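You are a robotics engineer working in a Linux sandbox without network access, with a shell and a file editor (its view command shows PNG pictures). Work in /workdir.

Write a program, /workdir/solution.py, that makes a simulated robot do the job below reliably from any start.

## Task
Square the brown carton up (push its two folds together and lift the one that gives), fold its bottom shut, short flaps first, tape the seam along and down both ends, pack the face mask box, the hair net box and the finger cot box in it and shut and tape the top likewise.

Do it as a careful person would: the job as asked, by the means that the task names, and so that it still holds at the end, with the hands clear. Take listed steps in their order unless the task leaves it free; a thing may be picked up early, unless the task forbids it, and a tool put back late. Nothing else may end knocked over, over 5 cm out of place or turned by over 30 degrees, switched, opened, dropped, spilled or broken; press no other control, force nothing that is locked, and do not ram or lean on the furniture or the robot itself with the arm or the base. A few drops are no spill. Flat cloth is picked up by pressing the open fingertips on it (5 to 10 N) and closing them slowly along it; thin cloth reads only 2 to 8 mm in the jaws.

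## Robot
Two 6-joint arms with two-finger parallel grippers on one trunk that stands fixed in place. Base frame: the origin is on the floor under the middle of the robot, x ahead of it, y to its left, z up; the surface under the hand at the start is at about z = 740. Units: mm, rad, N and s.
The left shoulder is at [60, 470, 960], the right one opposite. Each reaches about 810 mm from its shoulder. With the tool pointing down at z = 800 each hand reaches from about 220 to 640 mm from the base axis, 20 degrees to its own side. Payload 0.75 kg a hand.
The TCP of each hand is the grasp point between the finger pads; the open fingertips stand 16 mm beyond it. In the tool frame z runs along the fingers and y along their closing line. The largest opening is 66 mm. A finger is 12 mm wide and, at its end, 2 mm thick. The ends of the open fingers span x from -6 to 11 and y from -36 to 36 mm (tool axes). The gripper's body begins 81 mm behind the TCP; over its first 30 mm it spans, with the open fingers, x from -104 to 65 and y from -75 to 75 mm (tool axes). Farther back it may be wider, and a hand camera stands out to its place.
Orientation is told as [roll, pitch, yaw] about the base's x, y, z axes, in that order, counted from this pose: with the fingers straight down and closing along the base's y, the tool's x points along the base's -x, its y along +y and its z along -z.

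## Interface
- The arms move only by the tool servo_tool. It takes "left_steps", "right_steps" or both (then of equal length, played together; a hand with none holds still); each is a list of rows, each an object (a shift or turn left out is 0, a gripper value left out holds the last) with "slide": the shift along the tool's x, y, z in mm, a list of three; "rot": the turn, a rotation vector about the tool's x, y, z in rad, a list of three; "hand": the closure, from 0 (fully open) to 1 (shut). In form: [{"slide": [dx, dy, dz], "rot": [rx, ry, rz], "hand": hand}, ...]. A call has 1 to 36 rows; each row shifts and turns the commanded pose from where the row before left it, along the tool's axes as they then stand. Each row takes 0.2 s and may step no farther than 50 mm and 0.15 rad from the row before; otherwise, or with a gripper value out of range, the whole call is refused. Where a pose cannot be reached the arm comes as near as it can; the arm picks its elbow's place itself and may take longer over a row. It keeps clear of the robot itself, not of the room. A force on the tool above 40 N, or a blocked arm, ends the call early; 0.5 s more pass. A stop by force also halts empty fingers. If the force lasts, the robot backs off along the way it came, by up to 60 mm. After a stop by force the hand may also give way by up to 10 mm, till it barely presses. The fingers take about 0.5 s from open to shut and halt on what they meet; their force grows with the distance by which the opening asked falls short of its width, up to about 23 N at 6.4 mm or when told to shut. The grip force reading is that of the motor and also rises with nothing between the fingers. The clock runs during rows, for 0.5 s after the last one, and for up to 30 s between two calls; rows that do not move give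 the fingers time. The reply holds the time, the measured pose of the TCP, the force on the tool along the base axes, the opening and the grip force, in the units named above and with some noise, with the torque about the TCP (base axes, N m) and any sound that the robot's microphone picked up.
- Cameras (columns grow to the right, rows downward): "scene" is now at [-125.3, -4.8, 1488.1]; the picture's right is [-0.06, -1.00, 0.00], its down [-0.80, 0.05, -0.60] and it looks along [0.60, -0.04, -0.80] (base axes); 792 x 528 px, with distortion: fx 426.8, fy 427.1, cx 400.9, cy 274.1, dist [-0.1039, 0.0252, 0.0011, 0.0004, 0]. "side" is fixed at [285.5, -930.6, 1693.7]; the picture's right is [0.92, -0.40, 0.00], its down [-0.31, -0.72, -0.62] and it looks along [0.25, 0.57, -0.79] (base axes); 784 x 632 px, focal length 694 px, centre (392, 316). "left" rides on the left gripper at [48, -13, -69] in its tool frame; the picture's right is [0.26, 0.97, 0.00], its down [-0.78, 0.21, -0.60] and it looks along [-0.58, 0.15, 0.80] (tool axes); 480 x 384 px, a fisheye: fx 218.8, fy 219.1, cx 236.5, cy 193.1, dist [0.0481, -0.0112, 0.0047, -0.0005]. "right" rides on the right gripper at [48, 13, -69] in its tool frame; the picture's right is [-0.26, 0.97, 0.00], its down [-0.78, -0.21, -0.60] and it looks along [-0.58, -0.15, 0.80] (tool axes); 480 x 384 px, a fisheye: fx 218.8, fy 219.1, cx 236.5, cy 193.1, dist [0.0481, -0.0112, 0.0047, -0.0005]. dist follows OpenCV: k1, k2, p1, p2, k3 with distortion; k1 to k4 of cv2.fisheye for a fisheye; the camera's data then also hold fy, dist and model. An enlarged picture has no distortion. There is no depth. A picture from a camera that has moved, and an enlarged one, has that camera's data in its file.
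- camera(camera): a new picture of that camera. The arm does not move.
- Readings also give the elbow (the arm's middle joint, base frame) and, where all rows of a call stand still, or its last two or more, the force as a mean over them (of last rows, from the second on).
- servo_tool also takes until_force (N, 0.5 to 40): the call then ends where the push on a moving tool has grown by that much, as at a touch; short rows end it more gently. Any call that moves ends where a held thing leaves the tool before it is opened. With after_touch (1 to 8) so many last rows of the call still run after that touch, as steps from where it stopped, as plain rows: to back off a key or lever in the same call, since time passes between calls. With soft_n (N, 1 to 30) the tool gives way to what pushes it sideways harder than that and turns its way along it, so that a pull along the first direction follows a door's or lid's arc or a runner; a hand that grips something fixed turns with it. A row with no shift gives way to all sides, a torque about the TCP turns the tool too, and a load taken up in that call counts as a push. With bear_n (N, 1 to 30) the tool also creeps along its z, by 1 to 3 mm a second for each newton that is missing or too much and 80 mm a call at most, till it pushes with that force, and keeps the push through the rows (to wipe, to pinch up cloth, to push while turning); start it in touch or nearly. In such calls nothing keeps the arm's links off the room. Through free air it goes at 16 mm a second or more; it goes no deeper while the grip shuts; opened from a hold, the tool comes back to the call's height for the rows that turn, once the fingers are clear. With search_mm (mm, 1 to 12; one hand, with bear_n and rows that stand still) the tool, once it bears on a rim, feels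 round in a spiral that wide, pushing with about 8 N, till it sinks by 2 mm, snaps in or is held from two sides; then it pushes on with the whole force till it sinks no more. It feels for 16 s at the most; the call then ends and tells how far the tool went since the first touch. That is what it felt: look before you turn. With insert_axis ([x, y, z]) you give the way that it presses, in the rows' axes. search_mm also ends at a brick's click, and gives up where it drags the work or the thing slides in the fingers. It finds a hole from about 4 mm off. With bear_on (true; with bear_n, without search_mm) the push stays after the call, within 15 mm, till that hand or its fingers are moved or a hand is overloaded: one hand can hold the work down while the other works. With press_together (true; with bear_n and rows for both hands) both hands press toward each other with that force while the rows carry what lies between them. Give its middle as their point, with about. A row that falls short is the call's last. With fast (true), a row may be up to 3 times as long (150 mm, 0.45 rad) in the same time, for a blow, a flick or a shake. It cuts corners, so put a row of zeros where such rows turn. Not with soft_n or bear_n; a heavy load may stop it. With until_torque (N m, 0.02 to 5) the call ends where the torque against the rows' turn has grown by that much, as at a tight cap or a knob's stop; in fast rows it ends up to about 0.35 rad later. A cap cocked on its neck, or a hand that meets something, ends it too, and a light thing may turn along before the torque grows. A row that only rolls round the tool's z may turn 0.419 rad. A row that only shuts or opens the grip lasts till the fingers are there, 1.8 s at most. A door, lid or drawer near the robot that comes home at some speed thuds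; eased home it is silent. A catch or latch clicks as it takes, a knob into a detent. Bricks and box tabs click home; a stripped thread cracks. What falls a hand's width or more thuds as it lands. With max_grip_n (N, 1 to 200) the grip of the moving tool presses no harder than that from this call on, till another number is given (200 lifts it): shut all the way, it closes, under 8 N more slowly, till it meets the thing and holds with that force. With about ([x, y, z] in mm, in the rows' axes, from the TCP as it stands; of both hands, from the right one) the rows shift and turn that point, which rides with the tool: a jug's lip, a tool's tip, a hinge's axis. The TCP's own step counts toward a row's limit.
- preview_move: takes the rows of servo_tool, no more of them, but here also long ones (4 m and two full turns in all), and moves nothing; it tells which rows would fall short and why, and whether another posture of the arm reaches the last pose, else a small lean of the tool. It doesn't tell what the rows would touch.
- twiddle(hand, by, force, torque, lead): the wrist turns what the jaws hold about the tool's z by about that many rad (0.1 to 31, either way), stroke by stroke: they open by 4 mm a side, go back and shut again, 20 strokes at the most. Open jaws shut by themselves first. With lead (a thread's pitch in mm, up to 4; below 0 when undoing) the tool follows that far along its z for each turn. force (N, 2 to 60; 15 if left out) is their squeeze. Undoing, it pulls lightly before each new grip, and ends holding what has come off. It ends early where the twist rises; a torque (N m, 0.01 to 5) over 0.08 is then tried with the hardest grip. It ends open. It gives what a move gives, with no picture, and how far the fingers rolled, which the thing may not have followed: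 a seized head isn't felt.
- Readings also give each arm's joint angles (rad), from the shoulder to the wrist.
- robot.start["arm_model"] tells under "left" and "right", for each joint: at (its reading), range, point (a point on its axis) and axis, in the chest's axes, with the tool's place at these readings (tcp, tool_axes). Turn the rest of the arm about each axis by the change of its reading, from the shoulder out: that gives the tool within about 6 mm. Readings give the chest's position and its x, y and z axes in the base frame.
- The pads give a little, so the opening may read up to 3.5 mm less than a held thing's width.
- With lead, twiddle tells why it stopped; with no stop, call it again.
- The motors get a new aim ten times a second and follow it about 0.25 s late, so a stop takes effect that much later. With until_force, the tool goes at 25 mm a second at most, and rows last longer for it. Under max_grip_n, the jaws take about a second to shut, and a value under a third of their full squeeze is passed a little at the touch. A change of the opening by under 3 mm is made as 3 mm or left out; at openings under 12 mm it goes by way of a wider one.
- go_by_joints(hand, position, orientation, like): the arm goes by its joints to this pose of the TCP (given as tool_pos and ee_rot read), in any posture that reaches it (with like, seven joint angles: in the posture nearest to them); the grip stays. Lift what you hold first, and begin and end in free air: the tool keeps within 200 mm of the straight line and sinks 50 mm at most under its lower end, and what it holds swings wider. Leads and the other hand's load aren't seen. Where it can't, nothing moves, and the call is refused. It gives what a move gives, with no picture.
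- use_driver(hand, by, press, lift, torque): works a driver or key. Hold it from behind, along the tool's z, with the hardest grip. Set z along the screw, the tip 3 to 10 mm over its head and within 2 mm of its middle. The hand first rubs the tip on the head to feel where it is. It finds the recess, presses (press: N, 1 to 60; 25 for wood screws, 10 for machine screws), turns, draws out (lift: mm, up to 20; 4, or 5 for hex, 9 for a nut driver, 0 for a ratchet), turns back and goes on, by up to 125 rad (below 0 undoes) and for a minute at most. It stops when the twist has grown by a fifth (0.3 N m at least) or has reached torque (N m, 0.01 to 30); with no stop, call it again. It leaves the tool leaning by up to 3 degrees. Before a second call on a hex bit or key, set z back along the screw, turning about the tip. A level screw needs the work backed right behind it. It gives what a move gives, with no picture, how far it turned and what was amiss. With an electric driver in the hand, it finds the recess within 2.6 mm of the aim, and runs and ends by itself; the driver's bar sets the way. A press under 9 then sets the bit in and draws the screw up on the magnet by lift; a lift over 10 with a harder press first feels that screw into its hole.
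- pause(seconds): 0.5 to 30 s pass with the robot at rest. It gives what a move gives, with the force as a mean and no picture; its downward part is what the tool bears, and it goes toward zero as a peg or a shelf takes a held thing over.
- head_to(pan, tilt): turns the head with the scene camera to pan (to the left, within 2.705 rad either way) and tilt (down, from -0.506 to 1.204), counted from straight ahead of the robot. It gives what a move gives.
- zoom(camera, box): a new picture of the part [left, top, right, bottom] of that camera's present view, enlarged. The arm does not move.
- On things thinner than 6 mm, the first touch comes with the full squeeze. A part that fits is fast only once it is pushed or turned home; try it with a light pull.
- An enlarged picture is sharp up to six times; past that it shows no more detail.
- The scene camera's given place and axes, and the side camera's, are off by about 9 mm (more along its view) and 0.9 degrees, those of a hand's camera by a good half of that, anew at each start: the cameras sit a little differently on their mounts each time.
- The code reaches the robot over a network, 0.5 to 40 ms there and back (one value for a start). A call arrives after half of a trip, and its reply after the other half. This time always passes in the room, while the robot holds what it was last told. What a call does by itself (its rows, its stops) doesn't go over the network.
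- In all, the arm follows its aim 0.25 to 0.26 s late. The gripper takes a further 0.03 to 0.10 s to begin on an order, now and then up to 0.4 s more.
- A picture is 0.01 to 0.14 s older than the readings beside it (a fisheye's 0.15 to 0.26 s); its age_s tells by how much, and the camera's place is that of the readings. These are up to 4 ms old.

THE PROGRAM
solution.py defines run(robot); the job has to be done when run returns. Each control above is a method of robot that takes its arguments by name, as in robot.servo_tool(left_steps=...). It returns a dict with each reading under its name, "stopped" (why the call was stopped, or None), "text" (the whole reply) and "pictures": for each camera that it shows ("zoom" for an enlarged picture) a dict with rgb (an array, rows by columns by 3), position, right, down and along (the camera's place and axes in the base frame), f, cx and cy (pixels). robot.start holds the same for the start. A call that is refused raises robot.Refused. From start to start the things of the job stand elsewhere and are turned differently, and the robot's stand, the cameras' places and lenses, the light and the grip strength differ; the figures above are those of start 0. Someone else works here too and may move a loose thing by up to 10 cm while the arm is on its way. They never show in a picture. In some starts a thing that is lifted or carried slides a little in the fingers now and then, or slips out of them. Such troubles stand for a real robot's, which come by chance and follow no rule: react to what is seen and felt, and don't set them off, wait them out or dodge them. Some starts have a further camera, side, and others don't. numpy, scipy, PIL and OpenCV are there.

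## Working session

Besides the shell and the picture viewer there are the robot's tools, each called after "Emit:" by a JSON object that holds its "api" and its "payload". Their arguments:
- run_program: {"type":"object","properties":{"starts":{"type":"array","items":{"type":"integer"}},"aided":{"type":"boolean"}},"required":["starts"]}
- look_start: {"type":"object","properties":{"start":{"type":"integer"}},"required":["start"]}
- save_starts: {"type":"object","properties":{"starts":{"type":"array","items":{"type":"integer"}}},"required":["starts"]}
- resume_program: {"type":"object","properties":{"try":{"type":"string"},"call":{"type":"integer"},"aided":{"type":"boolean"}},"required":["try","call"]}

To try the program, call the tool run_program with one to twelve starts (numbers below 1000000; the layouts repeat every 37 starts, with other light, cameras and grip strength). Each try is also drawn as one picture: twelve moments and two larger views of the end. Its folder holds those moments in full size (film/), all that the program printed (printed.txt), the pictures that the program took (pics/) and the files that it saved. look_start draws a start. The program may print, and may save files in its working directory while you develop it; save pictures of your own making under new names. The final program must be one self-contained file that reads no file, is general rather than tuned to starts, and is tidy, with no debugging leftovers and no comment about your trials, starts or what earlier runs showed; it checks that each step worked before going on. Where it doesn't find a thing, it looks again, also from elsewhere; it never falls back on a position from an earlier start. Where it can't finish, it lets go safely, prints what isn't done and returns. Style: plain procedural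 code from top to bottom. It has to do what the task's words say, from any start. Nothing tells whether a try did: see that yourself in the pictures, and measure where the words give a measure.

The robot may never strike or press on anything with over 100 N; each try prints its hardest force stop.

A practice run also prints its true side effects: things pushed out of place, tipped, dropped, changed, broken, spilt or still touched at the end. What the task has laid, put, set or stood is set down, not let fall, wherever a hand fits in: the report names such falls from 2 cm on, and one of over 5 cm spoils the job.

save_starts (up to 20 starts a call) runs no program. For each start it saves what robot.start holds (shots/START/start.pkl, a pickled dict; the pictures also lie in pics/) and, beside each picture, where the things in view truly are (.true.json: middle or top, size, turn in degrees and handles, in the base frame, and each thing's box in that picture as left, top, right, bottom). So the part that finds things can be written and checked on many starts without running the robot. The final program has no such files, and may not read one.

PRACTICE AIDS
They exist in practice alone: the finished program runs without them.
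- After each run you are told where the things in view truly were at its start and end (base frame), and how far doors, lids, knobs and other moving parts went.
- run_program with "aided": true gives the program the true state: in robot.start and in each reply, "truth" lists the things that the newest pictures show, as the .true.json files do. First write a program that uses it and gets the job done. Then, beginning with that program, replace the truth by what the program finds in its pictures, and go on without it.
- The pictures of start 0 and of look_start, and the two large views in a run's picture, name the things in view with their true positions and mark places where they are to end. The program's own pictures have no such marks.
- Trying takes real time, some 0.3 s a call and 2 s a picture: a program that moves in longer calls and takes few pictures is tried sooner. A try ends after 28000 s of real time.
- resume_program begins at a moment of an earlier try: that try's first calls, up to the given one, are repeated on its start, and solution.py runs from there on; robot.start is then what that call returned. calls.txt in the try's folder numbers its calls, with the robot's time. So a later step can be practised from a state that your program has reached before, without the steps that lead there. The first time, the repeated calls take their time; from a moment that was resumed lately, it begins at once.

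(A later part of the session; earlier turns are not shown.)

```bash
cd /workdir; ls; ls dev tools; wc -l dev/*.py tools/*.py
```

```text
__pycache__
dev
mk.sh
pics
runs
shots
solution.py
start0
tools
view
dev:
aid.py
base.py
base_v1.py
base_v2.py
cal.py
dbg.py
dbg_v2.py
e1.py
e10.py
e11.py
e12.py
e13.py
e14.py
e15.py
e16.py
e17.py
e18.py
e19.py
e2.py
e20.py
e21.py
e22.py
e23.py
e24.py
e25.py
e26.py
e27.py
e28.py
e29.py
e3.py
e4.py
e5.py
e6.py
e7.py
e8.py
e9.py
fit0.py
gun0.py
s1.py
s2.py
t1.py
t2.py

tools:
calfit.py
calmod.py
dry.py
lay.py
log.py
mont.py
ov.py
pic.py
res.py
sh.py
stiff.py
top.py
    42 dev/aid.py
   456 dev/base.py
   225 dev/base_v1.py
   299 dev/base_v2.py
    36 dev/cal.py
   134 dev/dbg.py
   125 dev/dbg_v2.py
    20 dev/e1.py
    36 dev/e10.py
    60 dev/e11.py
    42 dev/e12.py
    35 dev/e13.py
    27 dev/e14.py
    23 dev/e15.py
    35 dev/e16.py
    26 dev/e17.py
    42 dev/e18.py
    25 dev/e19.py
    33 dev/e2.py
    33 dev/e20.py
    48 dev/e21.py
    37 dev/e22.py
    44 dev/e23.py
    19 dev/e24.py
    33 dev/e25.py
    19 dev/e26.py
    14 dev/e27.py
    16 dev/e28.py
    18 dev/e29.py
    25 dev/e3.py
    27 dev/e4.py
    22 dev/e5.py
    20 dev/e6.py
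    18 dev/e7.py
    22 dev/e8.py
    38 dev/e9.py
   121 dev/fit0.py
    34 dev/gun0.py
   133 dev/s1.py
    99 dev/s2.py
    18 dev/t1.py
     8 dev/t2.py
    20 tools/calfit.py
    35 tools/calmod.py
    68 tools/dry.py
    20 tools/lay.py
    10 tools/log.py
    18 tools/mont.py
    16 tools/ov.py
    22 tools/pic.py
    13 tools/res.py
     6 tools/sh.py
    22 tools/stiff.py
    16 tools/top.py
  2853 total
```

```bash
cd /workdir; cat dev/base.py
```

```text
import math
import numpy as np
import cv2
from scipy.spatial.transform import Rotation
from scipy.optimize import least_squares
from scipy.sparse.csgraph import shortest_path

S = {}
HANDS = ('left', 'right')
SIDE = {'left': 1.0, 'right': -1.0}
DOWN = np.diag([-1.0, 1.0, -1.0])
X, Y, Z = np.eye(3)
TABLE = 740.0
LIMITS = np.array([[-3.054, 3.054], [-1.815, 1.221], [0.035, 3.106], [-3.054, 3.054], [-1.832, 2.199], [-3.054, 3.054]])
GIVE = np.array([0.0, 2.6, 3.0, 12.0, 11.0, 12.0]) / 1000
SOFT = np.array([11.5, 3.5, 5.0, 12.0, 10.0, 20.0]) / 1000
DRAG = np.array([1.5, 6.0, 5.0, 1.5, 1.5, 3.0]) / 1000


class Failed(Exception):
    pass


# ---------------------------------------------------------------- geometry

def vec(*a):
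    return np.array(a, float)


def cos(deg):
    return math.cos(math.radians(deg))


def sin(deg):
    return math.sin(math.radians(deg))


def heading(deg):
    return vec(cos(deg), sin(deg), 0)


def azimuth(v):
    return math.degrees(math.atan2(v[1], v[0]))


def unit(v):
    v = np.asarray(v, float)
    return v / np.linalg.norm(v)


def rotm(v):
    return cv2.Rodrigues(np.asarray(v, float))[0]


def rotv(R):
    return Rotation.from_matrix(R).as_rotvec()


def turn(axis, deg):
    return rotm(unit(axis) * math.radians(deg))


def frame(z, y=None, x=None):
    """Tool axes with the fingers along z, and y or x as near to the given direction as can be."""
    z = unit(z)
    x = unit(np.cross(y, z)) if y is not None else unit(x - z * np.dot(x, z))
    return np.column_stack([x, np.cross(z, x), z])


def lean(n, deg):
    """Tool axes leaning back toward the level direction n, with the jaws closing across it and the camera below."""
    return frame(-n * sin(deg) - Z * cos(deg), x=n * cos(deg) - Z * sin(deg))


def shifted(pose, d):
    return pose[0] + d, pose[1]


def backed(pose, mm):
    return shifted(pose, -pose[1][:, 2] * mm)


def slab(centre, axes, half):
    """A block: its middle, its three axes as rows and its half sizes."""
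    return np.asarray(centre, float), np.asarray(axes, float), np.asarray(half, float)


def upright(centre, d, half):
    return slab(centre, [d, np.cross(Z, d), Z], half)


def between(a, b, t):
    return a[0] + (b[0] - a[0]) * t, a[1] @ rotm(rotv(a[1].T @ b[1]) * t)


def rows_needed(a, b, step, spin):
    return max(1, math.ceil(max(np.linalg.norm(b[0] - a[0]) / step, np.linalg.norm(rotv(a[1].T @ b[1])) / spin) - 1e-6))


def tip(p, R, off=(2.5, 0, 16)):
    """The pose that puts a point of the tool, by default the fingertips' middle, at p."""
    return np.asarray(p, float) - R @ np.array(off, float), R


# ---------------------------------------------------------------- the arms' kinematics

def arm_points(hand, q):
    """Shoulder, elbow, wrist, TCP, tool axes and joint axes for six joint angles."""
    s = -SIDE[hand]
    shoulder = vec(60, 470 * SIDE[hand], 960)
    upper = rotm(Z * s * q[0]) @ rotm(Y * q[1])
    elbow = shoulder + upper @ vec(59.55, 0, 300)
    fore = upper @ rotm(Y * (q[2] - math.pi / 2))
    wrist = elbow + fore[:, 0] * 300
    bent = fore @ rotm(X * s * q[3]) @ rotm(Y * q[4])
    R = bent @ rotm(X * s * q[5])
    tool = np.column_stack([-R[:, 2], R[:, 1], R[:, 0]])
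    axes = np.array([Z * s, upper[:, 1], upper[:, 1], fore[:, 0] * s, bent[:, 1], bent[:, 0] * s])
    return shoulder, elbow, wrist, wrist + 199.8 * tool[:, 2], tool, axes


def tool_at(hand, q):
    return arm_points(hand, q)[3:5]


def arm_joints(hand, p, R, like=None):
    """Joint angles for a pose, with the elbow up and the wrist nearest to like; None if out of reach."""
    s = -SIDE[hand]
    w = p - 199.8 * R[:, 2] - vec(60, 470 * SIDE[hand], 960)
    az, r = math.atan2(w[1], w[0]), math.hypot(w[0], w[1])
    d, a = np.linalg.norm(w), 305.85
    if not 60 < d < a + 300:
        return None
    q1 = math.atan2(r, w[2]) - math.acos((a * a + d * d - 300 ** 2) / (2 * a * d)) - 0.19595
    q2 = math.pi - math.acos((a * a + 300 ** 2 - d * d) / (2 * a * 300)) + 0.19595
    M = (rotm(Z * az) @ rotm(Y * (q1 + q2 - math.pi / 2))).T @ np.column_stack([R[:, 2], R[:, 1], -R[:, 0]])
    q4 = math.acos(np.clip(M[0, 0], -1, 1))
    both = [vec(s * az, q1, q2, s * math.atan2(k * M[1, 0], -k * M[2, 0]), k * q4, s * math.atan2(k * M[0, 1], k * M[0, 2])) for k in (1, -1)]
    return both[0] if like is None else min(both, key=lambda q: np.abs(q - like).sum())


def margin(q):
    """How far, in rad, the joints are from their limits and the arm from its full stretch."""
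    return -9.0 if q is None else min((q - LIMITS[:, 0]).min(), (LIMITS[:, 1] - q).min(), q[2] - 0.25)


def easy(hand, pose):
    """The joint angles for a pose with the least twist in the wrist."""
    both = [arm_joints(hand, *pose, vec(0, 0, 0, 0, k * 9, 0)) for k in (1, -1)]
    if both[0] is None:
        raise Failed('the %s hand cannot reach %s' % (hand, np.round(pose[0])))
    return min(both, key=lambda q: abs(q[3]) + abs(q[5]) + 9 * (margin(q) < 0))


def slack(hand, poses):
    """The least margin along a row of poses, also from a straight wrist, and the first joint angles, for the better wrist posture."""
    best = (-9.0, None)
    for k in (9, -9):
        way = [vec(0, 0, 0, 0, k, 0)]
        for pose in poses:
            way.append(arm_joints(hand, *pose, way[-1]))
            if way[-1] is None:
                return best
        way = np.unwrap(way[1:], axis=0)
        least = min(min(margin(q), abs(q[4])) for q in way)
        if least > best[0]:
            best = (least, way[0])
    return best


def sag(hand, q):
    """How far the soft joints give under the weight of the arm and its load."""
    shoulder, elbow, wrist, p, R, axes = arm_points(hand, q)
    mass, centre = S['load'][hand]
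    weights = [(0.8, shoulder * 0.3 + elbow * 0.7, 1), (0.73, elbow * 0.45 + wrist * 0.55, 2), (0.12, wrist + R[:, 2] * 45, 4),
               (0.6, p + R @ vec(-10, 0, -100), 5), (mass, p + R @ centre, 5)]
    torque = np.zeros(6)
    for m, c, last in weights:
        arms = c - np.array([shoulder, shoulder, elbow, wrist, wrist, wrist])
        torque[:last + 1] += (m * 0.00981 * (arms[:, 0] * axes[:, 1] - arms[:, 1] * axes[:, 0]))[:last + 1]
    return GIVE * torque


def strain(hand, q, push):
    """How far beyond its place the arm must be aimed for the fingertips to push with a force."""
    shoulder, elbow, wrist, p, R, axes = arm_points(hand, q)
    arms = p + R @ S['point'][hand] - np.array([shoulder, shoulder, elbow, wrist, wrist, wrist])
    return SOFT * (np.cross(arms, push) * axes).sum(1) / 1000


# ---------------------------------------------------------------- readings and motion

def take(reply):
    if 'left_tool_pos' in reply:
        S['last'] = reply
    S['heard'] += reply.get('heard', '').split(', ')
    log_reply(reply)
    return reply


def read_pose(hand):
    r = S['last']
    return np.array(r[hand + '_tool_pos'], float), Rotation.from_euler('xyz', r[hand + '_ee_rot']).as_matrix() @ DOWN


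def joints(hand):
    """The true joint angles: the readings with their calibrated offsets."""
    return np.delete(np.array(S['last'][hand + '_joint angles'], float), 2) + S['bias'][hand]


def pose(hand):
    return tool_at(hand, joints(hand))


def force(hand):
    return np.array(S['last'][hand + '_wrist_force'], float)


def width(hand):
    return S['last'][hand + '_grip_width']


def aim(hand):
    return tool_at(hand, S['q'][hand])


def resync(hand):
    """Takes the arm's present place as its aim, as the servo does after a stop."""
    S['q'][hand], S['sent'][hand], S['lead'][hand], S['push'][hand] = joints(hand), read_pose(hand), np.zeros(6), np.zeros(3)


def begin(robot):
    S.update(robot=robot, last=robot.start, heard=[], things=dict(FIXED))
    for key in ('q', 'sent', 'lead', 'push', 'bias', 'mount', 'load', 'point', 'held'):
        S[key] = {}
    for h in HANDS:
        S['bias'][h], S['mount'][h] = np.zeros(6), np.zeros(6)
        unload(h)
        resync(h)


def unload(hand):
    S['load'][hand], S['point'][hand], S['held'][hand] = (0.0, np.zeros(3)), Z * 16, np.zeros((0, 4))


def jump(hand, q):
    """Goes by the joints to true joint angles, which also ties the servo's aim to ours."""
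    order = q - S['bias'][hand] - sag(hand, q)
    p, R = tool_at(hand, order)
    rpy = Rotation.from_matrix(R @ DOWN).as_euler('xyz')
    S['q'][hand], S['sent'][hand], S['lead'][hand] = q, (p, R), np.zeros(6)
    take(S['robot'].go_by_joints(hand=hand, position=p.tolist(), orientation=rpy.tolist(), like=np.insert(order, 2, 0).tolist()))


def halt(why):
    for h in HANDS:
        resync(h)
    raise Failed('a move was stopped: %s' % why)


def drive(ways, grip=None, push=None, **options):
    """Plays equally long lists of true joint angles, allowing for offsets, sag and friction."""
    orders = {}
    for h, way in ways.items():
        orders[h] = [S['sent'][h]]
        pushes = np.linspace(S['push'][h], (push or {}).get(h, S['push'][h]), len(way) + 1)[1:]
        for q, S['push'][h] in zip(way, pushes):
            change = q - S['q'][h]
            limit = np.maximum(DRAG, np.abs(S['lead'][h]) - 0.2 * np.abs(change).max())
            S['lead'][h], S['q'][h] = np.clip(S['lead'][h] + 2 * change, -limit, limit), q
            orders[h].append(tool_at(h, q - S['bias'][h] - sag(h, q) + strain(h, q, S['push'][h]) + S['lead'][h]))
    rows = {h: [] for h in ways}
    for k in range(len(next(iter(ways.values())))):
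        n = max(rows_needed(o[k], o[k + 1], 49, 0.148) for o in orders.values())
        for h, o in orders.items():
            for i in range(n):
                (p, R), (p2, R2) = between(o[k], o[k + 1], i / n), between(o[k], o[k + 1], (i + 1) / n)
                rows[h].append({'slide': (R.T @ (p2 - p)).tolist(), 'rot': rotv(R.T @ R2).tolist()})
    for h in ways:
        S['sent'][h] = orders[h][-1]
        if grip and h in grip:
            rows[h][0]['hand'] = float(np.clip(1 - grip[h] / 66, 0, 1))
    total = len(next(iter(rows.values())))
    size = math.ceil(total / math.ceil(total / 36))
    for first in range(0, total, size):
        reply = take(S['robot'].servo_tool(**{h + '_steps': r[first:first + size] for h, r in rows.items()}, **options))
        if reply['stopped']:
            halt(reply['stopped'])
    if any(rows_needed(read_pose(h), S['sent'][h], 110, 0.4) > 1 for h in ways):
        halt('an arm fell short')


def move(left=None, right=None, step=35, spin=0.13, rest=0, **options):
    """Takes the hands along straight lines through lists of poses (p, R), in step with each other."""
    goals = {h: list(w) for h, w in (('left', left), ('right', right)) if w is not None}
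    at = {h: aim(h) for h in goals}
    ways = {h: [S['q'][h]] for h in goals}
    for k in range(max(len(w) for w in goals.values())):
        to = {h: w[min(k, len(w) - 1)] for h, w in goals.items()}
        n = max(rows_needed(at[h], to[h], step, spin) for h in goals)
        for h in goals:
            for i in range(n):
                q = arm_joints(h, *between(at[h], to[h], (i + 1) / n), ways[h][-1])
                if margin(q) < 0 or abs(q[5] - ways[h][-1][5]) > 4:
                    raise Failed('the %s hand cannot reach %s' % (h, np.round(to[h][0])))
                ways[h].append(q)
        at = to
    drive({h: w[1:] + w[-1:] * rest for h, w in ways.items()}, **options)


def go(hand, *poses, grip=None, push=None, **options):
    move(**{hand: poses}, grip=None if grip is None else {hand: grip}, push=None if push is None else {hand: push}, **options)


def glide(left=None, right=None, pace=0.09, rest=0, **options):
    """Takes the arms along straight lines in joint space through lists of joint angles."""
    goals = {h: list(w) for h, w in (('left', left), ('right', right)) if w is not None}
    ways = {h: [S['q'][h]] for h in goals}
    for k in range(max(len(w) for w in goals.values())):
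        legs = {h: (ways[h][-1], w[min(k, len(w) - 1)]) for h, w in goals.items()}
        n = max(1, math.ceil(max(np.abs((b - a) * vec(1, 1, 1, 0.7, 0.8, 0.7)).max() for a, b in legs.values()) / pace))
        for h, (a, b) in legs.items():
            ways[h] += [a + (b - a) * (i + 1) / n for i in range(n)]
    drive({h: w[1:] + w[-1:] * rest for h, w in ways.items()}, **options)


def jaws(hand, opening, **options):
    drive({hand: [S['q'][hand]]}, grip={hand: opening}, **options)


def settle(*hands, within=1.5):
    """Nudges free hands till they rest where they are aimed."""
    for _ in range(4):
        off = [h for h in hands if np.linalg.norm(pose(h)[0] - aim(h)[0]) > within]
        if not off:
            return
        for h in off:
            S['lead'][h] = np.clip(S['lead'][h] + np.clip(arm_joints(h, *aim(h), joints(h)) - joints(h), -0.02, 0.02) * 0.9, -0.035, 0.035)
        drive({h: [S['q'][h]] * 2 for h in off})


# ---------------------------------------------------------------- free ways

FIXED = {'table': upright((500, 0, TABLE - 100), X, (900, 1500, 100)), 'stand': upright((-100, 0, 700), X, (245, 700, 165)),
         'mast': upright((-200, 0, 1200), X, (150, 90, 500)), 'back': upright((900, -300, 800), X, (190, 700, 170))}
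FINGER = vec((2.5, 1, 11, 6), (2.5, 5, -4, 10), (2, 11, -30, 19), (2, 6, -58, 24))
GRIPPER = vec(*[(0, y, -93, 21) for y in (-57, -20, 20, 57)], (-52, 0, -120, 27), (-90, 0, -120, 27), (46, -13, -86, 21), (46, 13, -86, 21),
              (0, 0, -135, 35), (0, 0, -170, 35))


def balls(hand, q, opening=None):
    """Rows of x, y, z and radius that cover an arm, its gripper and what it holds."""
    shoulder, elbow, wrist, p, R, _ = arm_points(hand, q)
    finger = FINGER + vec(0, (width(hand) if opening is None else opening) / 2, 0, 0)
    tool = np.vstack([finger, finger * vec(1, -1, 1, 1), GRIPPER, S['held'][hand]])
    tool[:, :3] = p + tool[:, :3] @ R.T
    fore = np.linspace(np.r_[wrist, 36], np.r_[elbow, 45], 7)
    return np.vstack([tool, fore, np.r_[(shoulder + elbow) / 2, 60]])


def gap_to(B, blocks):
    """The least distance between balls and blocks."""
    C, A, H = (np.array(v) for v in zip(*blocks))
    out = np.abs(np.einsum('mij,nmj->nmi', A, B[:, None, :3] - C)) - H
    return (np.linalg.norm(np.maximum(out, 0), axis=2) + np.minimum(out.max(2), 0) - B[:, 3:]).min()


def gap_between(A, B):
    return (np.linalg.norm(A[:, None, :3] - B[:, :3], axis=2) - A[:, 3:] - B[:, 3]).min()


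def free_way(hand, goal):
    """Joint angles through which the arm gets to its goal clear of the things and of the other arm."""
    other = HANDS[hand == 'left']
    there, blocks, rng = balls(other, S['q'][other]), list(S['things'].values()), np.random.default_rng(0)
    ends = [S['q'][hand], goal]
    end_balls = [balls(hand, q) for q in ends]
    end_gaps = [min(gap_to(B, blocks), gap_between(B, there)) for B in end_balls]

    def free(q):
        B = balls(hand, q)
        needed = min([30] + [g - 3 + 0.15 * np.abs(B - E).max() for g, E in zip(end_gaps, end_balls)])
        return min(gap_to(B, blocks), gap_between(B, there)) > needed

    nodes = list(ends)
    for q in ends:
        for back, up in ((60, 0), (0, 60), (120, 30), (60, 120), (0, 200), (140, 140)):
            nodes.append(arm_joints(hand, *shifted(backed(tool_at(hand, q), back), Z * up), q))
    for spread in (0, 0.25, 0.5, 0.8):
        nodes += [ends[0] + (goal - ends[0]) * rng.random() + (rng.normal(0, 1, 6) - vec(0, 1, 0, 0, 0, 0)) * spread for _ in range(40 * bool(spread))]
        nodes = ends + [q for q in nodes[2:] if margin(q) > 0 and free(q)]
        cost = np.linalg.norm((np.array(nodes)[:, None] - nodes) * vec(1, 1, 1, 0.5, 0.6, 0.4), axis=2) + 0.15
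        passed = set()
        for _ in range(300):
            before = shortest_path(cost, indices=0, return_predecessors=True)[1]
            if before[1] < 0:
                break
            way = [1]
            while way[0]:
                way.insert(0, before[way[0]])
            for i, j in set(zip(way, way[1:])) - passed:
                between_them = np.linspace(nodes[i], nodes[j], int(np.abs(nodes[i] - nodes[j]).max() / 0.04) + 3)[1:-1]
                if not all(free(q) for q in rng.permutation(between_them)):
                    cost[i, j] = cost[j, i] = 0
                    break
                passed.add((i, j))
            else:
                return [nodes[i] for i in way[1:]]
    raise Failed('no free way for the %s arm' % hand)


def travel(hand, to, grip=None, pace=0.1, rest=0):
    """Takes a hand through free air to a pose or to joint angles."""
    goal = easy(hand, to) if isinstance(to, tuple) else to
    glide(**{hand: free_way(hand, goal)}, pace=pace, rest=rest, grip=None if grip is None else {hand: grip}, push={hand: np.zeros(3)})
    if np.abs(joints(hand) - goal).max() > 0.25:
        jump(hand, goal)


# ---------------------------------------------------------------- cameras

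def project(pic, P):
    """Pixels of base-frame points in a picture."""
    d = (np.asarray(P, float) - pic['position']) @ np.array([pic['right'], pic['down'], pic['along']]).T
    k = pic.get('dist')
    if pic.get('model') == 'fisheye':
        r = np.hypot(d[..., 0], d[..., 1]) + 1e-9
        t = np.arctan2(r, d[..., 2])
        s = t * (1 + k[0] * t ** 2 + k[1] * t ** 4 + k[2] * t ** 6 + k[3] * t ** 8) / r
        x, y = d[..., 0] * s, d[..., 1] * s
    else:
        x, y = d[..., 0] / d[..., 2], d[..., 1] / d[..., 2]
        if k is not None:
            r2 = x * x + y * y
            s = 1 + k[0] * r2 + k[1] * r2 ** 2 + k[4] * r2 ** 3
            x, y = x * s + 2 * k[2] * x * y + k[3] * (r2 + 2 * x * x), y * s + k[2] * (r2 + 2 * y * y) + 2 * k[3] * x * y
    return np.stack([pic['cx'] + pic['f'] * x, pic['cy'] + pic.get('fy', pic['f']) * y], -1)


def rays(pic, uv):
    """Unit directions, in the base frame, of pixels."""
    uv = np.asarray(uv, float)
    flat = uv.reshape(-1, 1, 2)
    K = np.array([[pic['f'], 0, pic['cx']], [0, pic.get('fy', pic['f']), pic['cy']], [0, 0, 1]])
    if pic.get('model') == 'fisheye':
        xy = cv2.fisheye.undistortPoints(flat, K, np.array(pic['dist'], float))
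    else:
        xy = cv2.undistortPoints(flat, K, np.array(pic.get('dist', np.zeros(5)), float))
    d = np.column_stack([xy.reshape(-1, 2), np.ones(len(flat))]) @ np.array([pic['right'], pic['down'], pic['along']])
    return (d / np.linalg.norm(d, axis=1, keepdims=True)).reshape(uv.shape[:-1] + (3,))


def on_level(pic, uv, z):
    d = rays(pic, uv)
    return pic['position'] + d * ((z - pic['position'][2]) / d[..., 2:])
```

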